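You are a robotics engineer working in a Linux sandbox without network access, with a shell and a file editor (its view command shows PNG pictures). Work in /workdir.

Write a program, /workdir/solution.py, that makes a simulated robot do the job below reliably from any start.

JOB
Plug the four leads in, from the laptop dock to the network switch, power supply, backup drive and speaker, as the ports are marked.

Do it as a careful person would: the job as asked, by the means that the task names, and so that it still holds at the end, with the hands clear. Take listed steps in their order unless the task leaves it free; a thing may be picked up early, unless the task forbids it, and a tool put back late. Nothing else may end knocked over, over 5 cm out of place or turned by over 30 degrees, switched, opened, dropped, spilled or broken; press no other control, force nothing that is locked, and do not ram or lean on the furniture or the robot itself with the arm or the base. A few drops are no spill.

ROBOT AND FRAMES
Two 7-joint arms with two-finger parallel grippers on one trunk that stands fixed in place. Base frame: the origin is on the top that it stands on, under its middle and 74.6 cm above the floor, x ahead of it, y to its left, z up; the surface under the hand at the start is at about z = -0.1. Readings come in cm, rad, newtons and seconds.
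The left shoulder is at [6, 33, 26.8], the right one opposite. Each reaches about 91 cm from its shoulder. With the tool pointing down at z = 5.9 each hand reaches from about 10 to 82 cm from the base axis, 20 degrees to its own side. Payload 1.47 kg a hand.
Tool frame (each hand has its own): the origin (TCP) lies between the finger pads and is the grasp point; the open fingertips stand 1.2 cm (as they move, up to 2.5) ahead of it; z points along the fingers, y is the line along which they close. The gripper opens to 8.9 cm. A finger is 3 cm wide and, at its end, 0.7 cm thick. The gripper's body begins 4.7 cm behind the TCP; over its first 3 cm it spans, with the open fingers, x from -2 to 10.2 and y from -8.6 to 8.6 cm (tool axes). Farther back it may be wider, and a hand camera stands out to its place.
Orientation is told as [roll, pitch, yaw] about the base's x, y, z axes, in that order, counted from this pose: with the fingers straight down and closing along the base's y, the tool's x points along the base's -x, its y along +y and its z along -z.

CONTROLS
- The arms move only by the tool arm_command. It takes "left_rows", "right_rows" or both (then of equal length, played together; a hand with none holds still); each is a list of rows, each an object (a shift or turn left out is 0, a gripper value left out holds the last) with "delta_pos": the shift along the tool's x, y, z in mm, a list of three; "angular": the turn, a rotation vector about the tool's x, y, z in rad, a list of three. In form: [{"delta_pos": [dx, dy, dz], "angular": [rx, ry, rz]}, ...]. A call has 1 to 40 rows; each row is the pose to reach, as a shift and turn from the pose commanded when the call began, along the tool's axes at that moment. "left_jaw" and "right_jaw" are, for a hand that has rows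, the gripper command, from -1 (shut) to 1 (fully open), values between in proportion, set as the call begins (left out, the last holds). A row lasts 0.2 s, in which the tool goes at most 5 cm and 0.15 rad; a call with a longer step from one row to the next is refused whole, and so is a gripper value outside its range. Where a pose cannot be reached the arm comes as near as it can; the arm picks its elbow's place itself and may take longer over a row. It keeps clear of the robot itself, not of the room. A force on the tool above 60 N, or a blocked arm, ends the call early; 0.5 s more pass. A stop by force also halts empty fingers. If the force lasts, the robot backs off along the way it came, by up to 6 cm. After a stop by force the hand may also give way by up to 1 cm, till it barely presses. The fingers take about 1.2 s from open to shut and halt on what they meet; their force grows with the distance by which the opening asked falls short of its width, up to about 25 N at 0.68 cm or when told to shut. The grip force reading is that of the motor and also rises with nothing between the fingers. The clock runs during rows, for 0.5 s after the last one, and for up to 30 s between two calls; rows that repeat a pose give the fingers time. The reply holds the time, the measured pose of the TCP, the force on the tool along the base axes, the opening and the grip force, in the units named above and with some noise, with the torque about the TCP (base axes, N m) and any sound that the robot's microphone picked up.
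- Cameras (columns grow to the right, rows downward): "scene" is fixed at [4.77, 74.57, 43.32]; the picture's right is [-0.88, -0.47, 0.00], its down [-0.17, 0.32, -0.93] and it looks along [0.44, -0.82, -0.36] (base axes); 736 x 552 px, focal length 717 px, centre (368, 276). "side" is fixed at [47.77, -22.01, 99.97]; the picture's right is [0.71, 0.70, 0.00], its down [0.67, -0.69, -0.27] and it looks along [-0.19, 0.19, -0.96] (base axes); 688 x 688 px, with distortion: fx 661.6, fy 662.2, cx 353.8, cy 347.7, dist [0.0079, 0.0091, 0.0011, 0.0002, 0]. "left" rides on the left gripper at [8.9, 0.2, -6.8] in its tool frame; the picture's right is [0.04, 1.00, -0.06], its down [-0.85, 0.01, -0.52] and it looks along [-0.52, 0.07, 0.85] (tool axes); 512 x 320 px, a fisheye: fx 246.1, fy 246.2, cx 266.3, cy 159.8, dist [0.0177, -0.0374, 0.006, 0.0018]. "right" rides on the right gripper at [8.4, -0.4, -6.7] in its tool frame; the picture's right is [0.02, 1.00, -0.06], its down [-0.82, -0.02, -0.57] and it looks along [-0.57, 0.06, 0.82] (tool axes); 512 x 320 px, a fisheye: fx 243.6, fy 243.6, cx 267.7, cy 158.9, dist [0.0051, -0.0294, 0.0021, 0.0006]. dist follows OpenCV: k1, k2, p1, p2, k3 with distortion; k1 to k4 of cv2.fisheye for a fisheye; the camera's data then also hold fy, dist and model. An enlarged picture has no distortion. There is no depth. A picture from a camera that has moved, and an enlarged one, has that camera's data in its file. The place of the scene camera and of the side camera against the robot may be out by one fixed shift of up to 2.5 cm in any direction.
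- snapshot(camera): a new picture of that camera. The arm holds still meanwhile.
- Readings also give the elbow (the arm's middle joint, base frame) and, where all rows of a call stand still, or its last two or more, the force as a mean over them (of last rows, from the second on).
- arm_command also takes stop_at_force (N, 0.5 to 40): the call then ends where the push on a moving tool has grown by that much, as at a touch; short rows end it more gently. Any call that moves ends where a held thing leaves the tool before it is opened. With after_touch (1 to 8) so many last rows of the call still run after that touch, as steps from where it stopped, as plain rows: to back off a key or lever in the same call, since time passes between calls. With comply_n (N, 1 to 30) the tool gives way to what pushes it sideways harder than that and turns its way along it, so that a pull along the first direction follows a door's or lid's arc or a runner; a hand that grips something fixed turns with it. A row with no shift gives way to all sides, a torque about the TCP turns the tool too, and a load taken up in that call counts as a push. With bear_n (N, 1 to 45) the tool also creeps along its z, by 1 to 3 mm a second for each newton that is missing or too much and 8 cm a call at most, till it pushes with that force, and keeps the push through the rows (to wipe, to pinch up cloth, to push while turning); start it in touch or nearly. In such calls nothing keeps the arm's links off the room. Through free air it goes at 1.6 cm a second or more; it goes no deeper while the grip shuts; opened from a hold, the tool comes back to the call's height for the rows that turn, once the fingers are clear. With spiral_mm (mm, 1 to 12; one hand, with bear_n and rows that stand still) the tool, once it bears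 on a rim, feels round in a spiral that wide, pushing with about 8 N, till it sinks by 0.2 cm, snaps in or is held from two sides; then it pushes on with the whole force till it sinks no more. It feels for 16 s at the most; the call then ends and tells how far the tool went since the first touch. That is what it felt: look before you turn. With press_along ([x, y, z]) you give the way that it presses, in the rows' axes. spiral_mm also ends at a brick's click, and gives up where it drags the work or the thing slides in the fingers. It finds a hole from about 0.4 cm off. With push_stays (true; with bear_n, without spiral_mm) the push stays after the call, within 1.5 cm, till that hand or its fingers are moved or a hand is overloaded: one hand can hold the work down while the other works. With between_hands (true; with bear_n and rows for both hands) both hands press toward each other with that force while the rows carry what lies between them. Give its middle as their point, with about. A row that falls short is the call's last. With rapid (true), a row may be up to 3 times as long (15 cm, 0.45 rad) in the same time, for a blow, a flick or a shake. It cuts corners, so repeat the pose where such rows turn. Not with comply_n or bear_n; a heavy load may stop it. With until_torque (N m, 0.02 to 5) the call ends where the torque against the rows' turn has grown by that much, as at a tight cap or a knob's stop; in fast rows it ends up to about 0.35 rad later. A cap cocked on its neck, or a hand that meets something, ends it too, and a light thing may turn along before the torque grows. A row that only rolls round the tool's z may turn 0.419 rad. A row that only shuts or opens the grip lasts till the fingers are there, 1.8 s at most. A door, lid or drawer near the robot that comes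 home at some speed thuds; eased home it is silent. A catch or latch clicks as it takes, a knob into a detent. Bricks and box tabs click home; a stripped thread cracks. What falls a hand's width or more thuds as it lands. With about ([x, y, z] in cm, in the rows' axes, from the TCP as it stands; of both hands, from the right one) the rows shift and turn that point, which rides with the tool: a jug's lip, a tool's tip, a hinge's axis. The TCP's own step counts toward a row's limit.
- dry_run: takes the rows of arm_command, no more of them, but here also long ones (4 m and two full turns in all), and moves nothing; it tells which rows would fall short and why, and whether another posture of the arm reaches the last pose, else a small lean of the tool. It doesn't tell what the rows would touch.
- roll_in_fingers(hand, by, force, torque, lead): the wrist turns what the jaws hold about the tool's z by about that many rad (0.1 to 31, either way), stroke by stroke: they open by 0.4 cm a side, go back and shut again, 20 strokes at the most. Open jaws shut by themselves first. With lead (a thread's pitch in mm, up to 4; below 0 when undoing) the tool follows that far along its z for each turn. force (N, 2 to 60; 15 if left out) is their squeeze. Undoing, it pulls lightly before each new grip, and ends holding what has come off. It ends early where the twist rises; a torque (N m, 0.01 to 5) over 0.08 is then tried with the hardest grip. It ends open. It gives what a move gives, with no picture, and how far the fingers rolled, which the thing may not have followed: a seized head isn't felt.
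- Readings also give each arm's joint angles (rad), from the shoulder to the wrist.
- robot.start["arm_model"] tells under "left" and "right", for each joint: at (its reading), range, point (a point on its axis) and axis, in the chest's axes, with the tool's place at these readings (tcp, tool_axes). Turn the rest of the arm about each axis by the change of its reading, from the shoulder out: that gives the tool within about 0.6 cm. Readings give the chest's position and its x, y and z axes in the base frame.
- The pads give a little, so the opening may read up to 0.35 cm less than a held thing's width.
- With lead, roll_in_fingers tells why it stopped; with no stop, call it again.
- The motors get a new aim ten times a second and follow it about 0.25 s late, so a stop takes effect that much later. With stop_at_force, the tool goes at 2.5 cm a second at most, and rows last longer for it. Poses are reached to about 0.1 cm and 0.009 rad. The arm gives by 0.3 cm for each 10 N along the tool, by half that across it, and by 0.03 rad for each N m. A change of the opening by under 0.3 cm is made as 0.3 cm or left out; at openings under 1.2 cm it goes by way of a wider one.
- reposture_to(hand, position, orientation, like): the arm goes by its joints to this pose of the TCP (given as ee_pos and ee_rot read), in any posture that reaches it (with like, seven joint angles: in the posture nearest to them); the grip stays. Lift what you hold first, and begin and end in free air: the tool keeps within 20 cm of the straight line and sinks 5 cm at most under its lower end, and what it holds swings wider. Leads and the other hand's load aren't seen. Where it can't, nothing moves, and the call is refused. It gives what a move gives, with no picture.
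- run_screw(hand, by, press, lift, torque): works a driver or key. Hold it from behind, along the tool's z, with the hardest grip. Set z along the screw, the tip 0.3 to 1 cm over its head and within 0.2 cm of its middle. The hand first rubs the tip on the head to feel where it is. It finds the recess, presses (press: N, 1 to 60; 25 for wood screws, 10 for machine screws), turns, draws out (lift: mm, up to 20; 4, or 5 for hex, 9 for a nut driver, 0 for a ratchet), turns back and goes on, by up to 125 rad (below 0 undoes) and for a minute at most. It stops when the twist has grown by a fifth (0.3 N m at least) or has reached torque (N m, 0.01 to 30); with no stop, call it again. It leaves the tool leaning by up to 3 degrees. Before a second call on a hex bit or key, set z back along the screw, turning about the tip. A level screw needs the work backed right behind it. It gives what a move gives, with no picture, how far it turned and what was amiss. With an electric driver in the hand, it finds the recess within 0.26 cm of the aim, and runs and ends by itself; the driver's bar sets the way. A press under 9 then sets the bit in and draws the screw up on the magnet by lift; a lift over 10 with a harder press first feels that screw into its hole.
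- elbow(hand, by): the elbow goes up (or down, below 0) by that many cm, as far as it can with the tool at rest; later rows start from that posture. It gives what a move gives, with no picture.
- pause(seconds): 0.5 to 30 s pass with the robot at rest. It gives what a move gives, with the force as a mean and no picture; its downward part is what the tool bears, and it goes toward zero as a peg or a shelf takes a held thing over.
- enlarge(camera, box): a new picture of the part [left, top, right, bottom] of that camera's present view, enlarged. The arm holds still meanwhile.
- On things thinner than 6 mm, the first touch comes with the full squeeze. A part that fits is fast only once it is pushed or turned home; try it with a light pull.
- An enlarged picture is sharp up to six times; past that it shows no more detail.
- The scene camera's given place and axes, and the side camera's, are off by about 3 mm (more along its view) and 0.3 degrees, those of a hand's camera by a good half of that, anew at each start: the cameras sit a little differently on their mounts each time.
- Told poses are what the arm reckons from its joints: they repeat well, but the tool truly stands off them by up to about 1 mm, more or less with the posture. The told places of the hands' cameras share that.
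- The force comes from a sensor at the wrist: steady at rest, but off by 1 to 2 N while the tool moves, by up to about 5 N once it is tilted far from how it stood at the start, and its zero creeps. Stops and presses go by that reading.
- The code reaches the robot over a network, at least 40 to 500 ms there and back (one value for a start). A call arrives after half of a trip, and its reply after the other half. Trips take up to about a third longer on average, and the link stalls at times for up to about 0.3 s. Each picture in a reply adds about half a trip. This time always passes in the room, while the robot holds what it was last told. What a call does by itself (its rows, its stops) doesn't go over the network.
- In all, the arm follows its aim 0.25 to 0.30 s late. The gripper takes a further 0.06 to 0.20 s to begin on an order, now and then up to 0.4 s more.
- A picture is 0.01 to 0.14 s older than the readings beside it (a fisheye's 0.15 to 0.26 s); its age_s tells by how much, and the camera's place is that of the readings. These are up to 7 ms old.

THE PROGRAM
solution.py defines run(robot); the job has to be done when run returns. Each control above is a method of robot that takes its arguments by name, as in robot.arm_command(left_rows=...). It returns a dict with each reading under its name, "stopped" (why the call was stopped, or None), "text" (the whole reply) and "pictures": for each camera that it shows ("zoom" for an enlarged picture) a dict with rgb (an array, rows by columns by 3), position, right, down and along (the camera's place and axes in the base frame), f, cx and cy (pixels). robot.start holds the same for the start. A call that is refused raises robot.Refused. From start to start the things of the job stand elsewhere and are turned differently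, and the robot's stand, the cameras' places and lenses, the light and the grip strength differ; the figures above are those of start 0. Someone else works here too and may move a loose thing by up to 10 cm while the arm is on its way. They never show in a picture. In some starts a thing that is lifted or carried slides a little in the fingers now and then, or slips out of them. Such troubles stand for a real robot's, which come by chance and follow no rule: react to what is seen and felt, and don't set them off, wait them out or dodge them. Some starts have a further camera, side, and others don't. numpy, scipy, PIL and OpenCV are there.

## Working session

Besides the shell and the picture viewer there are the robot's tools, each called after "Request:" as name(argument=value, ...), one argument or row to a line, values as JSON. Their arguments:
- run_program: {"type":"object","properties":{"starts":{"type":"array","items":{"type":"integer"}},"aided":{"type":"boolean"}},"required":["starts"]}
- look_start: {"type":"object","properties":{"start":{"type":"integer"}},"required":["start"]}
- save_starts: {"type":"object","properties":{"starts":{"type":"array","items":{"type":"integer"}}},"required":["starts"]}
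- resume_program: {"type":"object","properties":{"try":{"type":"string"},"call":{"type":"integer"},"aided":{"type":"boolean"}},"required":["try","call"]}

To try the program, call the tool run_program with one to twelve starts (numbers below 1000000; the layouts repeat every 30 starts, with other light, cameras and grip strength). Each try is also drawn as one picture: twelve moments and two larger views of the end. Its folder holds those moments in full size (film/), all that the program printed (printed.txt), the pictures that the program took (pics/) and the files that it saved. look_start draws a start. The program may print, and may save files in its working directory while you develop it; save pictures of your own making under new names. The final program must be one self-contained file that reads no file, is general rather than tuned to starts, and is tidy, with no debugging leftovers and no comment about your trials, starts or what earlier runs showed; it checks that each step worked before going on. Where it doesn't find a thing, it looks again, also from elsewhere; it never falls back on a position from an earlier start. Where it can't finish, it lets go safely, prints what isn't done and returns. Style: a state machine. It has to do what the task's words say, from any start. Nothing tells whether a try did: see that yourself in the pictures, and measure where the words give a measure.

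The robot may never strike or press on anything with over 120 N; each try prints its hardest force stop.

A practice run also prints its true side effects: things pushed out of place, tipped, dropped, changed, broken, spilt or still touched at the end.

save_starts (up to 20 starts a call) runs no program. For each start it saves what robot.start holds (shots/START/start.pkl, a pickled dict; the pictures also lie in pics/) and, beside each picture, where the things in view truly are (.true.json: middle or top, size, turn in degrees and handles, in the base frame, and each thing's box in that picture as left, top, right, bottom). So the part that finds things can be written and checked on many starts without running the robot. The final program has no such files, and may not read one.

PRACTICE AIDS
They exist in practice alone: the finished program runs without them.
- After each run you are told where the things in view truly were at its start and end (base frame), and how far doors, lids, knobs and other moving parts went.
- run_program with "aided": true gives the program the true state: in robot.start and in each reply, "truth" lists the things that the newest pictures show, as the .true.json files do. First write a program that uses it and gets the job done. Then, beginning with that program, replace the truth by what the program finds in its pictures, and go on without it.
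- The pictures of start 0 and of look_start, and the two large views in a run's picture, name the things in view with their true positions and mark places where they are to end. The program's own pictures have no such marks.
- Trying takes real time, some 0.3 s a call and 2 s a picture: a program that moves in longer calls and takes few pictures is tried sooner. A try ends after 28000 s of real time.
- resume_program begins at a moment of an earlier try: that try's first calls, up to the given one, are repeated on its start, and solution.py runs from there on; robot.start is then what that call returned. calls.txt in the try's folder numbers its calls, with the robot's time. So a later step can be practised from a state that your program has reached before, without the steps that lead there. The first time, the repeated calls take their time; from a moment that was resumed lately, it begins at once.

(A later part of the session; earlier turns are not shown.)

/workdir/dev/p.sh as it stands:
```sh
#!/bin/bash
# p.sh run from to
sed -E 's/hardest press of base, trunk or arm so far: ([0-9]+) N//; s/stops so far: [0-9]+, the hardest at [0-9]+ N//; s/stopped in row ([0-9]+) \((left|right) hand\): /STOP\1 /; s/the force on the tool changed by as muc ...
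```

```bash
cd /workdir && cat > dev/odd.sh <<'EOF'
#!/bin/bash
cd /workdir
for p in "$@"; do for r in runs/${p}_*; do a=$(grep -o -E "the (left|right) [a-z ]+ leant on [a-z ]+, up to [0-9]+ N" $r/trace.txt | sort | uniq -c | tr '\n' ';'); b=$(grep -o -E "heard: [^;]{0,40}" $r/trace.txt | grep -v "snap$" | sort | uniq -c | tr '\n' ';'); s=$(grep -c snap $r/trace.txt); m=$(sed -n '13,$p' $r/trace.txt | grep -E " r \[" | grep -o -E " E-?[0-9]+" | tr -d ' E' | sort -n | head -1); [ -n "$a$b" -o "$s" != 8 -o "$m" -lt -36 ] && echo "$r snaps $s E$m $a $b"; done; done; true
EOF
chmod +x dev/odd.sh; dev/odd.sh 060; n=$(dev/p.sh 060_262 | grep -n "regrip: the" | cut -d: -f1); dev/p.sh 060_262 $((n-44)) $((n)) | cut -c1-190
```

```text
runs/060_start292 snaps 8 E-26        2 heard: snap stopped in row 7 (right hand): it s;
runs/060_start322 snaps 8 E-27        2 heard: snap stopped in row 7 (right hand): it s;
 pic | 78
== sight_plug call 257 t 490 pic 79 power laptop dock
 258 l [40.38 6.72 11.22] [ 0. 0. -0.98] [-0.2 0.2 -0.1] 8.88 E33 J1.8,-1.3
 pic | 79 | p [39.58 13.88] 0.59 m0.90 | p [38.25 9.33] -0.87 m0.73
 260 l [41.14 6.57 11.2 ] [-0.01 0. -0.87] [-0.2 0.2 -0.2] 8.88 E32 J1.8,-1.3
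 pic | 80 | p [39.61 13.91] 0.64 m0.91 | p [37.3 10.52] 2.17 m0.71
 262 l [38.58 13.65 9.14] [ 0. -0.01 0.64] [-0.3 0.1 0.1] 8.88 E34 J2.0,-1.0
 pic | 81 | p [39.67 14.06] 0.65 m0.93 | p [37.82 9.88] -0.97 m0.91
 clutter 0.00
== pick call 263 t 502 pic 82 power laptop dock
 264 l [39.3 13.76 6.09] [0. 0. 0.65] [-0.2 0.2 0. ] 2.26 E34 J2.0,-0.9
 265 l [39.3 13.76 6.1 ] [0. 0. 0.65] [-0.2 0.2 0. ] 2.26 E34 J2.0,-0.9
 266 l [39.18 13.72 3.07] [0. 0. 0.65] [-0.2 0. 0. ] 2.26 g7.0 E34 J2.1,-0.9
 267 l [39.24 13.71 2.36] [-0.01 0. 0.65] [-0.1 0.1 0.5] 2.26 g3.5 E34 J2.1,-0.8 STOP11 touch
 268 l [39.22 13.7 2.4 ] [-0.01 0. 0.65] [-0.4 0.4 -0.4] 2.26 E34 J2.1,-0.8
 269 l [39.22 13.71 2.44] [-0.01 0. 0.65] [0. 0.1 0. ] 1.15 E34 J2.1,-0.8
 touch [-0.09 -0.09 -0.07 -0.09 -0.08 -0.07 -0.06]
== carry call 269 t 517 pic 82 power laptop dock
 270 l [-1.72 -0.06 -0.01] [ 0.01 -0. 0.01] [-0.1 0.1 -0.3] 1.15 g8 E30 J1.6,-1.3
 271 l [-1.61 0.04 -0. ] [ 0.01 -0. 0.01] [-0.2 0.1 -0.3] 1.15 E30 J1.6,-1.3
== enter_port call 271 t 526 pic 82 power laptop dock
 272 l [-0.46 -0.02 -0.08] [-0. 0. 0.01] [-0.39 0.51 -0.2 ] 1.15 g3.5 E30 J1.6,-1.3 STOP16 touch
 273 l [-0.44 -0.04 -0.05] [-0.01 0.01 0.01] [-10.4 0.36 -0.7 ] 1.15 b10.0 E30 J1.5,-1.3
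 274 l [-0.19 -0.05 -0.7 ] [ 0. -0.01 0.01] [-0.9 -0.19 -0.2 ] 1.15 b10.0 g4 E30 J1.6,-1.3 went: [0.24, -0.02, -0.64] STOP7 it sank and bears again, or is held from two sides
== push_home call 274 t 544 pic 82 power laptop dock
 275 l [-0.16 -0.06 -0.69] [0.01 0.01 0.01] [-18.72 5.68 4. ] 1.15 b18.0 E30 J1.5,-1.3
 276 l [ 0.07 -0.07 -0.8 ] [0.01 0.01 0.01] [-24.53 5.17 1.7 ] 1.15 b26.0 E30 J1.5,-1.4
 277 l [ 0.13 -0.06 -0.81] [0.01 0.01 0.01] [-19.87 2.2 -0.3 ] 1.15 b18.0 ROCK E30 J1.5,-1.4
 278 l [ 0.55 -0.06 -0.88] [0. 0.01 0.01] [-33.82 5.71 0.9 ] 1.15 b34.0 E30 J1.5,-1.4
 279 l [ 0.57 -0.06 -0.92] [0. 0. 0.01] [-25.77 2.19 -1.6 ] 1.15 b26.0 ROCK E30 J1.5,-1.4
 280 l [ 0.58 -0.06 -0.92] [0. 0. 0.01] [-43.21 6.35 1.3 ] 1.15 b42.0 E30 J1.5,-1.4
 281 l [ 0.57 -0.05 -0.93] [0.01 0. 0. ] [-33.98 1.31 -2.5 ] 1.15 b34.0 ROCK E30 J1.5,-1.4
 282 l [ 0.55 -0.05 -0.94] [ 0.01 -0. 0. ] [-1.3 0.22 -0.4 ] 1.15 g3.5 E30 J1.5,-1.4 STOP4 touch
 283 l [ 0.55 -0.05 -0.94] [ 0.01 -0. 0. ] [-0.4 0.01 -0.2 ] 2.33 E30 J1.5,-1.4
 284 l [ 0.6 -0.04 5.12] [ 0.01 -0. 0. ] [-0.2 0. -0.1] 2.33 g10 E30 J1.5,-1.5
== check_seat call 284 t 569 pic 82 power laptop dock
 285 l [48.95 6.22 11.35] [-0. -0. 0.01] [-0.1 0. -0.2] 8.84 E30 J1.4,-1.7 left SHORT: row 2 (row 2: joint 1, 6 at its end; short by 0.6 cm and 0.0 rad)
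 286 l [49.29 6.47 11.7 ] [-0. -0.01 0.01] [-0.1 0.1 0. ] 8.84 E30 J1.4,-1.7 left SHORT: row 2 (row 2: joint 1, 6 at its end; short by 2.9 cm and 0.017 rad)
 seat power 0.84
== regrip call 287 t 572 pic 83 power laptop dock
 289 l [43.14 5.99 7.34] [ 0. -0.13 0.02] [0. 0.3 0. ] 2.15 E32 J1.9,-1.3
 290 l [43.16 5.98 7.36] [ 0. -0.13 0.02] [ 0. 0.4 -0.1] 2.15 E32 J1.9,-1.3
 291 l [43.13 5.86 4.38] [ 0. -0.13 0.02] [-0.1 0.4 0.2] 2.15 g7.0 E32 J1.9,-1.3
 292 l [43.14 5.86 4.38] [ 0. -0.13 0.02] [ 0.1 0.3 -0.1] 0.0 E32 J1.9,-1.3
regrip: the fingers shut to 0.0 cm
```

```bash
cd /workdir && ls && wc -l parts/*.py && cat parts/p6_job.py
```

```text
build.sh
dev
old
out
parts
pics
runs
shots
solution.py
start0
  222 parts/p1_geometry.py
  147 parts/p2_ports.py
  249 parts/p3_plugs.py
  188 parts/p4_hand.py
  181 parts/p5_desk.py
  569 parts/p6_job.py
 1556 total
# -------------------------------------------------------------------- the job

class State(Enum):
    GET_READY = auto()
    READ_PORTS = auto()
    TAKE_STOCK = auto()
    FIND_PLUG = auto()
    FOLLOW_CORD = auto()
    GAUGE_PORT = auto()
    CHECK_BELOW = auto()
    SIGHT_PLUG = auto()
    FREE_PLUG = auto()
    PICK = auto()
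    CARRY = auto()
    ENTER_PORT = auto()
    PUSH_HOME = auto()
    CHECK_SEAT = auto()
    REGRIP = auto()
    RECOVER = auto()
    WITHDRAW = auto()
    DONE = auto()


TRIES = 8                   # for a port, in each round
ROUNDS = 3
PLAY = 1.0                  # of the open fingers round what they take
SKIM = 0.06                 # the fingers lengthen by this as they shut
ENTERED = 0.55              # a tip's depth from which it is surely in the port
OVER_CORDS = 6.0            # a hand's height over the desk at which it clears the plugged cords
FREE_AIR = 18.0             # a hand's height from which its arm may swing
TOUCH = 3.5
GENTLE_PUSH = 10
PUSHES = 18, 26, 34, 42
# Where to look for a plug: before its port and toward the lead's other port; the camera's slant and distance.
LOOKOUTS = ((10, 4, 0.3, 33), (2, 2, 0.1, 33), (22, 6, 0.15, 33), (-6, 0, 0.3, 26), (6, 15, 0.1, 33),
            (9, -8, 0.2, 33), (-10, 0, 0.25, 24))


class Job:
    """The state machine: each state is a method that returns the next state."""

    def __init__(self, robot):
        self.robot = robot
        self.hands = [Hand(robot, name) for name in ("left", "right")]
        self.hand = self.hands[0]       # the one at work; the other rests
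        self.desk = None
        self.port = self.plug = self.grip = None        # those being worked with
        self.taken_at = None            # the pose in which the hand took what it holds
        self.cramped = []               # places from which a plug could not be picked for its port
        self.awkward = []               # places at which a lead could not be pinched to move it
        self.mistaken = []              # places at which a closer look showed no plug
        self.unchecked = []             # ports to be looked at
        self.brought_forward = []       # leads that lay in another one's way
        self.round = 1

    def run(self):
        state = State.GET_READY
        while state is not State.DONE:
            try:
                state = getattr(self, state.name.lower())()
            except (Setback, self.robot.Refused) as trouble:
                print(f"{state.name.lower()}: {trouble}")
                state = self.after_setback(state)
        self.report()

    def after_setback(self, state):
        if state is State.WITHDRAW:
            return State.DONE
        if self.desk is None:
            return State.WITHDRAW
        return State.TAKE_STOCK if state is State.RECOVER else State.RECOVER

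    def report(self):
        if self.desk is None:
            print("Not done: the ports were not found, so no lead is plugged in.")
            return
        for port in self.desk.ports:
            if not port.plugged:
                print(f"Not done: the {port.lead.name} lead is not plugged into the {port.device}.")

    # ---- moving the hands

    def put_to_rest(self):
        """An unfolded arm only rises and then goes by its joints, for drawn straight back it swings its elbow out."""
        hand = self.hand
        risen = shifted(hand.pose, UP * max(FREE_AIR + 6 - hand.pose[2], 0))
        if not self.travel(risen if hand.posture is UNFOLDED else hand.rest) and hand.pose[2] < FREE_AIR:
            raise Setback(f"the {hand.name} hand did not get out of the way")
        if hand.posture is UNFOLDED:
            hand.take_posture(UNFOLDED)
        hand.take_posture(FOLDED)

    def use(self, hand, posture=FOLDED):
        """Put a hand to work in this posture, once the one that was at work is at rest."""
        if hand is not self.hand or posture is not hand.posture:
            self.put_to_rest()
            self.hand = hand
            hand.take_posture(posture)
        return hand

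    def nearest_hands(self, *points):
        return sorted(self.hands, key=lambda hand: max(level_distance(points, SHOULDERS[hand.name])))

    def choose_hand(self, *poses):
        """Put the nearest hand that reaches these poses to work; False if neither does."""
        hands = self.nearest_hands(*poses)
        postures = [FOLDED, UNFOLDED] if min(stretch(hand, poses[0]) for hand in hands) > -3 else [FOLDED]
        return any(self.use(hand, posture).reaches(*poses) for posture in postures for hand in hands)

    def travel(self, pose, opening=FULL_OPENING):
        """Take the empty hand to a pose, or as near as it gets.  An arm that lags behind sets out anew."""
        hand = self.hand
        for _ in range(3):
            start = hand.pose
            points = hand_points(FULL_OPENING) if min(opening, hand.opening) > 8 else opening_hand()
            way = self.desk.route(start, pose, points) if self.desk else [pose]
            if hand.move(*way, opening=opening):
                return True
            if hand.stopped or hand.is_at(start):
                break
        return False

    def look_from(self, point, yaw, slant, distance):
        """Bring the camera over a point; where that is out of reach, it looks from farther back."""
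        hand, desk = self.hand, self.desk
        if desk.behind_dock(point) > 0:         # what lies there shows only along the backs of the devices
            point, slant = point + (1.5 - desk.behind_dock(point)) * ahead(desk.yaw), min(slant, 0.25)
            yaw = desk.yaw + np.copysign(2.0, SHOULDERS[hand.name][1]) * (-1 if hand.posture is FOLDED else 1)
        for back in (0, 0.15, 0.3):
            pose = desk.viewpoint(hand, point, yaw, slant + back, distance, max(slant - 0.55, 0) + back)
            if hand.posture is UNFOLDED or stretch(hand, pose) < 0:
                break
        self.travel(pose)

    def straddle(self, pose, width):
        """Lower the fingers to this pose, astride something of that width."""
        if not self.travel(self.desk.room_over(pose, 3), width + PLAY):
            raise Setback("the hand did not get over the lead")
        self.hand.set_opening(width + PLAY)
        return self.hand.move(pose, step=0.24, guard=2 * TOUCH)

    def shut_on(self, narrowest, widest):
        self.hand.set_opening(0)
        self.taken_at = self.hand.pose
        if not narrowest < self.hand.opening < widest:
            raise Setback(f"the fingers shut to {self.hand.opening} cm")

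    def reach_down(self, pose, width, leeway=0.2):
        """Set the fingers on the desk at this pose, or within the leeway of it, astride something of that width."""
        hand = self.hand
        if self.straddle(shifted(pose, 0.7 * UP), width):
            hand.move(shifted(pose, -0.6 * UP), step=0.1, guard=TOUCH)
        over_desk = hand.pose[2] + SKIM - pose[2]
        if over_desk > leeway:
            raise Setback("the fingers came down on something")
        if over_desk < CORD_RADIUS:
            self.desk.felt(self.desk.height + over_desk)
        hand.shift(SKIM * UP)

    def pinch(self, hold):
        """A plug's body is tall enough to be pinched even where a finger stands on a cord."""
        self.awkward.append(from_tool(hold.pose, FINGERTIPS))
        if hold.length:
            self.reach_down(hold.pose, hold.width)
            self.shut_on(0.1, hold.width + 0.45)
        else:
            self.reach_down(hold.pose, hold.width, leeway=0.58)
            self.shut_on(hold.plug.lead.body[2] - 0.3, hold.width + 0.55)

    def hand_with_plug(self):
        return np.vstack([hand_points(self.plug.lead.body[1]), to_tool(self.taken_at, plug_points(self.plug))])

    def lay_down(self, hold, place):
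        hand, (over, last) = self.hand, hold.laying(place)
        points = hand_points(hold.width) if hold.length else self.hand_with_plug()
        hand.move(*self.desk.route(hand.pose, over, points, OVER_CORDS), last, step=0.5, guard=8)
        if np.linalg.norm(hand.pose[:3] - last[:3]) > 2:
            raise Setback(f"the {place.lead.name} lead caught on the way")
        if not hold.length and abs(hand.opening - hold.width) > 0.13:
            hand.shift(1.0 * UP)        # a plug that is held on edge needs room to twist back
        self.release()
        self.cramped, self.awkward = [], []

    def release(self):
        """Open the fingers a little and draw them out upward, till they have room to open fully."""
        hand = self.hand
        if self.taken_at is not None:
            hand.set_opening(hand.opening + PLAY + 0.2)
            self.taken_at = None
        for _ in range(4):
            least = 5 if hand.pose[2] < self.desk.height + 8 else 0
            if hand.move(self.desk.room_over(hand.pose, least), step=0.5, guard=10) or not hand.stopped:
                break
            hand.shift(2 * ahead(bearing(hand.force)), step=0.3, guard=6)       # slacken a cord that a finger caught

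    # ---- the states

    def get_ready(self):
        """Fold both wrists over.  The right arm first swings inward, for its elbow may stand close to a wall."""
        left, right = self.hands
        left.take_posture(UNFOLDED)
        right.move(make_pose([38, 2, 32], 0.0))
        right.take_posture(UNFOLDED)
        for hand in self.hands:
            hand.take_posture(FOLDED)
            hand.calibrate()
        return State.READ_PORTS

    def read_ports(self):
        """Go along the row of devices until both ports of every lead are read."""
        ports = []

        def row_at(y):
            mouths = np.array([port.mouth for port in ports])
            if len(ports) < 2 or np.ptp(mouths[:, 1]) < 8:
                return 45.0
            return np.clip(np.polyval(np.polyfit(mouths[:, 1], mouths[:, 0], 1), y), 33, 58)

        for y in (-7, -24, 12, 32, 50, 41, 22, 3, -16, -25, -2):
            hand = self.use(self.hands[y < 0])
            self.travel(make_pose([row_at(y) - 7, y, 19.5], 0.0, 0.15))
            for aside in (y - 11, y, y + 11):
                for port in find_ports(hand.look([row_at(aside), aside, 3.5], 8)):
                    rivals = [p for p in ports if level_distance(p.mouth, port.mouth) < 3]
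                    if all(port.match > rival.match for rival in rivals):
                        ports = [p for p in ports if p not in rivals] + [port]
            pairs = [sorted((p for p in ports if p.lead is lead), key=lambda p: -p.match)[:2] for lead in LEADS]
            if all(len(pair) == 2 for pair in pairs):
                self.desk = Desk(pairs)
                return State.TAKE_STOCK
        raise Setback("not all ports could be read")

    def waiting(self):
        return [port for port in self.desk.ports if not port.plugged and port.tries < TRIES * self.round]

    def take_stock(self):
        """Go on with the leads.  All ports are looked over after each round, and when a plug is heard to pop out."""
        along_the_row = sorted(self.desk.ports, key=lambda port: port.mouth[1])
        for hand in self.hands:
            if "pop" in hand.heard:
                hand.heard.clear()
                self.unchecked = along_the_row
        if self.unchecked:
            self.port = self.unchecked.pop(0)
            return State.CHECK_SEAT
        if self.waiting():
            return State.FIND_PLUG
        if self.round == ROUNDS or self.round > 1 and all(port.plugged for port in along_the_row):
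            return State.WITHDRAW
        self.round, self.unchecked = self.round + 1, along_the_row
        return State.TAKE_STOCK

    def lookouts(self, lead):
        """Spots to search, and how to look: before the lead's ports, then farther off and behind the devices."""
        first, second = (port.mouth for port in sorted(self.desk.ends(lead), key=lambda port: port.plugged))
        across = unit(second - first)
        for before, inward, slant, distance in LOOKOUTS:
            for mouth in (first + inward * across, second - inward * across):
                yield self.desk.before(mouth, before), slant, distance

    def survey(self, spot, slant=0.2, distance=30):
        self.use(self.nearest_hands(spot)[0], UNFOLDED if self.desk.behind_dock(spot) > 0 else FOLDED)
        self.look_from(spot, self.desk.yaw, slant, distance)
        return self.desk.chart(self.hand, spot, 15)

    def loose_plugs(self, lead, chart):
        """The lead's plugs that lie in the chart, each checked in a picture of its own."""
        desk, found = self.desk, []
        for guess in chart.plugs(lead)[:4]:
            is_mains = desk.local(guess.middle)[0] > 6 and lead.is_black
            if not is_mains:
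                found += desk.chart(self.hand, guess.along(-0.8), 5.5).plugs(lead)
        for plug in found:
            plug.match -= 0.1 * sum(level_distance(plug.middle, place) < 1.5 for place in self.mistaken)
        return [plug for plug in found if plug.match > LIKELY]

    def find_plug(self):
        """Take the next lead that is not in yet, and choose one of its plugs and the port for it."""
        waiting = self.waiting()
        lead = waiting[0].lead
        waiting[0].tries += 1
        ports = [port for port in self.desk.ends(lead) if not port.plugged]
        plugs = []
        for count, lookout in enumerate(self.lookouts(lead), 1):
            if plugs and self.desk.behind_dock(lookout[0]) > 0:
                break
            with suppress(Setback):     # not every lookout has room for the hand
                plugs = distinct(plugs + self.loose_plugs(lead, self.survey(*lookout)))[:len(ports)]
            if sum(plug.match > SURE for plug in plugs) >= (len(ports) if count < 4 else 1):
                break
        if not plugs:
            self.take_up(waiting[0])
            return State.FOLLOW_CORD
        self.take_up(*min(self.pair_up(ports, plugs),
                          key=lambda pair: (pair[0] not in waiting, pair[1].match <= SURE, ports.index(pair[0]))))
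        return State.GAUGE_PORT

    def pair_up(self, ports, plugs):
        """A port for each plug, such that the lead need not cross itself.  The cord tells where a hidden end lies."""
        ends = [plug.middle for plug in plugs]
        if len(plugs) < len(ports):
            cord = self.survey(self.desk.under(plugs[0].along(-5))).cord(plugs[0])
            ends += [cord[-1]] if len(cord) * CORD_STEP > 17 else []
        order = min(permutations(ports),
                    key=lambda order: sum(level_distance(port.mouth, end) ** 2 for port, end in zip(order, ends)))
        return zip(order, plugs)

    def take_up(self, port, plug=None):
        self.port, self.plug, self.grip = port, plug, self.desk.grip_for(port, GRIPS, 0.3)

    def follow_cord(self):
        """A hidden plug must be where the cord from the other plug goes out of sight."""
        lead = self.port.lead
        start = next((plug_at(port) for port in self.desk.ends(lead) if port.plugged), None)
        for _ in range(5 if start else 0):
            cord = self.survey(self.desk.under(start.along(-8))).cord(start)
            if len(cord) < 14:
                break
            start, self.plug = plug_ending(lead, cord[-10], cord[-6]), plug_ending(lead, cord[-1], cord[-5])
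        if self.plug is None:
            raise Setback(f"no loose {lead.name} plug is to be seen")
        return State.FREE_PLUG

    def room_for_fingers(self):
        return self.desk.clearance(self.grip.pose(self.plug), hand_points(self.plug.lead.body[1] + PLAY))

    def gauge_port(self):
        """Choose the hand, and measure the port from near by with that hand's own camera."""
        port, plug = self.port, self.plug
        if (self.room_for_fingers() < 0 or abs(wrap(plug.yaw - port.yaw)) > 2.0
                or not self.choose_hand(self.grip.pose(plug), self.desk.seated_pose(port, self.grip))):
            return State.FREE_PLUG
        for turned in (0.0, 0.4, -0.4):
            self.look_from(port.mouth, port.yaw + turned, 0.72, 19)
            near = [seen for seen in find_ports(self.hand.look(port.mouth + UP, 4))
                    if seen.lead is port.lead and np.linalg.norm(seen.mouth - port.mouth) < 1.5]
            if near:
                port.mouth[:2] = near[0].mouth[:2]
                break
        return State.CHECK_BELOW

    def check_below(self):
        """A lead with a plug on the desk below this port goes first, or it would be boxed in."""
        below = self.desk.before(self.port.mouth, 3)
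        others = {port.lead for port in self.waiting()} - {self.port.lead, *self.brought_forward}
        chart = others and self.desk.chart(self.hand, below, 7)
        for lead in LEADS:
            if lead in others and any(plug.match > SURE and level_distance(plug.middle, below) < 4
                                      for plug in chart.plugs(lead)):
                self.brought_forward.append(lead)
                self.desk.ports.sort(key=lambda port: port.lead is not lead)
                return State.FIND_PLUG
        return State.SIGHT_PLUG

    def close_up(self):
        """Find the chosen plug anew from near by, for it may have been moved.  Glare calls for other angles."""
        sightings = []
        for turned, slant in ((0, 0.25), (0, 0.25), (0, 0.55), (0.8, 0.45), (-0.8, 0.45)):
            last = self.plug
            yaw = self.desk.yaw + np.clip(wrap(last.yaw - self.desk.yaw) + turned, -1.2, 1.2)
            self.look_from(last.middle, yaw, slant, 18)
            chart = self.desk.chart(self.hand, last.along(-0.8), 5.5)
            plugs = chart.plugs(last.lead)
            if not plugs:
                continue
            self.plug = max(plugs, key=lambda plug: plug.match - 0.05 * level_distance(plug.middle, last.middle))
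            if level_distance(self.plug.middle, last.middle) < 1.5 and abs(wrap(self.plug.yaw - last.yaw)) < 0.4:
                sightings.append((self.plug, chart))
                if self.plug.match > SURE:
                    break
        if not sightings:
            self.mistaken.append(self.plug.middle)
            raise Setback(f"the {self.plug.lead.name} plug is not where it was seen")
        self.plug, chart = max(sightings, key=lambda sighting: sighting[0].match)
        return chart

    def sight_plug(self):
        """Go on to take the plug only if the fingers have room beside it."""
        chart = self.close_up()
        plug, half = self.plug, self.plug.lead.body[1] / 2
        tips = from_tool(self.grip.pose(plug), FINGERTIPS)
        clutter = chart.clutter(plug.lead, tips, plug.yaw, FINGER_HALF + 0.1, half + 1.35, own=half + 0.45)
        if (self.room_for_fingers() < 0.35 or clutter > 0.4 + 0.5 * self.port.moves
                or any(level_distance(plug.middle, place) < 1.0 for place in self.cramped)):
            return State.FREE_PLUG
        return State.PICK

    def holds(self, chart, cord):
        """The ways to pinch the plug or its cord that have room, the most promising first."""
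        plug = self.plug
        holds = [Hold(plug, grip.pose(plug)) for grip in MOVING_GRIPS if plug.match]
        for k in range(3, min(len(cord) - 3, 36)):
            yaw = bearing(cord[k - 3] - cord[k + 3])
            pose = make_pose(cord[k - 2:k + 3].mean(0) + UP * FINGER_END, yaw if abs(yaw) < 2.0 else wrap(yaw + np.pi))
            holds.append(Hold(plug, pose, level_distance(plug.middle, plug.tail) + k * CORD_STEP))

        def cost(hold):
            tips = from_tool(hold.pose, FINGERTIPS)
            footprint = np.array([FINGER_HALF, (hold.width + PLAY) / 2 + FINGER_THICK])
            clutter = sum(chart.clutter(plug.lead, tips, hold.pose[5], *footprint + rim, hold.width / 2 + 0.5, dark=0.7)
                          for rim in (0.1, 0.4))
            failures = sum(level_distance(tips, place) < 1.5 for place in self.awkward)
            return hold.length + (30 if hold.length else 5) * clutter + 15 * failures

        return sorted((hold for hold in holds if abs(hold.pose[5]) < 2.2
                       and self.desk.clearance(hold.pose, hand_points(hold.width + PLAY)) > 0.4), key=cost)

    def free_place(self, chart, cord, hold):
        """Where to lay the plug: bare desk before its port, within the reach of its cord."""
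        plug, desk = self.plug, self.desk
        tied = any(port.plugged for port in desk.ends(plug.lead))
        slack = 0.85 * (len(cord) * CORD_STEP - max(hold.length - 2.4, 0))
        front = desk.before(self.port.mouth, 10) + UP * plug.lead.body[2] / 2
        least = min(3.5 + 1.5 * self.port.moves, 8)
        far_end = [other.middle for other in chart.plugs(plug.lead) if level_distance(other.middle, plug.middle) > 1]

        def cost(place):
            moved = level_distance(place.middle, plug.middle)
            strain = level_distance(place.along(-max(hold.length, 2.4) - 1.5), cord[-1]) - slack
            unpulled = abs(wrap(place.yaw - bearing(plug.middle - place.middle)))       # a cord cannot push
            crowding = sum(max(5 - level_distance(place.middle, middle), 0) for middle in far_end)
            return (6 * (chart.clutter(plug.lead, place.middle, place.yaw, 3.2, 3.2, dark=0.3) + crowding)
                    + 6 * (1 - chart.read(chart.seen, place.middle[None])[0]) + 3 * tied * max(strain, 0)
                    + 3 * max(least - moved, 0) + 0.3 * moved + 0.4 * level_distance(place.middle, front)
                    + hold.length * (0.3 * unpulled + 0.02 * moved) + 3 * cramp(self.grip.pose(place))
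                    + abs(wrap(place.yaw - plug.yaw)) + 1.5 * abs(place.yaw - desk.yaw))

        places = [Plug(plug.lead, front + [-before, aside, 0] @ level_axes(desk.yaw), desk.yaw + turned, 1)
                  for before in range(-3, 12, 2) for aside in range(-10, 13, 2)
                  for turned in (-1.2, -0.8, -0.4, 0, 0.5)]
        for place in sorted(places, key=cost):
            poses = self.grip.pose(place), *hold.laying(place)
            if all(desk.clearance(pose, hand_points(3.0)) > 1.3 for pose in poses):
                return place
        raise Setback(f"there is no room to lay the {plug.lead.name} plug")

    def free_plug(self):
        """Move a plug that cannot be taken as it lies to a free place, by its body or its cord."""
        is_behind = self.desk.behind_dock(self.plug.middle) > 0
        chart = self.survey(self.plug.along(0 if is_behind else -4))
        doubt = 1.0 if self.plug.match else 5.0
        self.plug = next((plug for plug in chart.plugs(self.plug.lead)
                          if level_distance(plug.middle, self.plug.middle) < doubt), self.plug)
        cord = chart.cord(self.plug)
        for hold in self.holds(chart, cord)[:16]:
            if self.choose_hand(hold.pose):
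                place = self.free_place(chart, cord, hold)
                if self.choose_hand(hold.pose, *hold.laying(place)):
                    self.pinch(hold)
                    self.port.moves += 1
                    self.lay_down(hold, place)
                    return State.TAKE_STOCK
        self.mistaken.append(self.plug.middle)
        raise Setback(f"there is no room to take the {self.plug.lead.name} lead")

    def pick(self):
        plug, width = self.plug, self.grip.width(self.plug.lead)
        self.cramped.append(plug.middle)
        self.reach_down(self.grip.pose(plug), max(width, 1.0))
        self.shut_on(width - 0.13, width + 0.17)
        self.cramped.pop()
        return State.CARRY

    def carry(self):
        """Bring the plug's tip before the port."""
        hand, port, plug = self.hand, self.port, self.plug
        goal = shifted(self.desk.seated_pose(port, self.grip), -(port.lead.tip + 0.8) * ahead(port.yaw))
        if not hand.move(*self.desk.route(hand.pose, goal, self.hand_with_plug()), step=1.0, guard=8):
            raise Setback(f"the {plug.lead.name} plug did not get to its port")
        hand.move(goal)
        if hand.opening < self.grip.width(plug.lead) - 0.25:
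            raise Setback(f"the {plug.lead.name} plug slipped from the fingers")
        return State.ENTER_PORT

    def tip(self):
        """The tip of the held plug, in the tool's frame."""
        port = self.port
        return to_tool(self.desk.seated_pose(port, self.grip), port.mouth + port.lead.tip * ahead(port.yaw))

    def depth(self):
        return (from_tool(self.hand.pose, self.tip()) - self.port.mouth) @ ahead(self.port.yaw)

    def back_out(self, why):
        port = self.port
        outside = shifted(self.desk.seated_pose(port, self.grip), -(port.lead.tip + 1.0) * ahead(port.yaw))
        self.hand.move(outside, step=0.2, guard=35)
        raise Setback(f"the {port.lead.name} plug {why}")

    def enter_port(self):
        """Feel the tip into the port."""
        hand, inward, tip = self.hand, ahead(self.port.yaw), self.tip()
        hand.heard.discard("snap")
        hand.move(shifted(self.desk.seated_pose(self.port, self.grip), 0.3 * inward), step=0.1, guard=TOUCH)
        hand.ease_in(GENTLE_PUSH * inward, tip)
        for _ in range(2):
            if "snap" in hand.heard or self.depth() > ENTERED or hand.feel_for_hole(GENTLE_PUSH * inward, tip):
                return State.PUSH_HOME
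        if self.depth() < ENTERED:
            self.back_out("did not find its port")
        return State.PUSH_HOME

    def push_home(self):
        """Push ever harder until the plug snaps in.  Rocking it frees a plug that is held askew."""
        hand, port, grip = self.hand, self.port, self.grip
        inward, tip = ahead(port.yaw), self.tip()

        def can_push():
            return grip.is_firm and hand.opening > 0.4 and self.depth() < port.lead.tip + 1.0

        if not grip.is_firm and "snap" not in hand.heard and self.depth() < port.lead.tip - 0.7:
            hand.press(GENTLE_PUSH * inward, tip, rock=grip.rock)
        for force in PUSHES:
            if not can_push():
                break
            hand.press(force * inward, tip)
            if force > PUSHES[0] and can_push() and "snap" not in hand.heard and not port.plugged:
                hand.press((force - 8) * inward, tip, rock=grip.rock)
            if "snap" in hand.heard or port.plugged and force > port.push:
                port.push = force
                break
        hand.shift(0.6 * inward, step=0.06, guard=TOUCH)        # the last bit; after its stop the arm eases off
        port.plugged |= "snap" in hand.heard
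        if grip in SECOND_GRIPS and not port.plugged:
            self.back_out("did not go home")
        self.release()
        return State.TAKE_STOCK if grip in SECOND_GRIPS else State.CHECK_SEAT

    def check_seat(self):
        """Look at a port from above.  A plug counts as home only if it has both felt and looked so."""
        port, home = self.port, plug_at(self.port)
        if level_distance(port.mouth, self.hand.pose) > 6:
            self.use(self.nearest_hands(port.mouth)[0])
        self.look_from(home.middle, port.yaw, 0.25, 18)
        standoff = self.desk.chart(self.hand, home.along(-1.5), 5.0, port).standoff(home)
        if standoff is None and not port.plugged or standoff is not None and standoff < 0.22 and port.plugged:
            return State.TAKE_STOCK
        self.plug = plug_at(port, standoff or 0.0)
        return State.REGRIP

    def regrip(self):
        """Take a plug that sits in its port by the boot, where the fingers can push on its shoulders."""
        port, (length, width, _) = self.port, self.port.lead.body
        self.grip = self.desk.grip_for(port, SECOND_GRIPS, 1.2)
        behind = self.plug.front - port.mouth - (length + 0.15 - self.grip.gap) * ahead(port.yaw)
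        taking = shifted(self.desk.seated_pose(port, self.grip), behind)
        if not self.choose_hand(taking) or not self.straddle(taking, width):
            raise Setback(f"the hand did not get round the {port.lead.name} plug")
        was_plugged, port.plugged = port.plugged, False
        self.shut_on(0.2, width + 0.2)
        port.plugged = was_plugged
        self.taken_at = shifted(taking, -6 * ahead(port.yaw) - 1.6 * UP)
        return State.ENTER_PORT

    def recover(self):
        """Lay down what the hand holds where it was taken, and lift the hand clear."""
        hand = self.hand
        if self.taken_at is not None and hand.opening > 0.2 and hand.pose[2] > self.taken_at[2] + 0.5:
            way = self.desk.route(hand.pose, shifted(self.taken_at, 0.2 * UP), hand_points(2.0), OVER_CORDS)
            hand.move(*way, step=1.0, guard=6)
        self.release()
        return State.TAKE_STOCK

    def withdraw(self):
        self.put_to_rest()
        return State.DONE


def run(robot):
    Job(robot).run()
```

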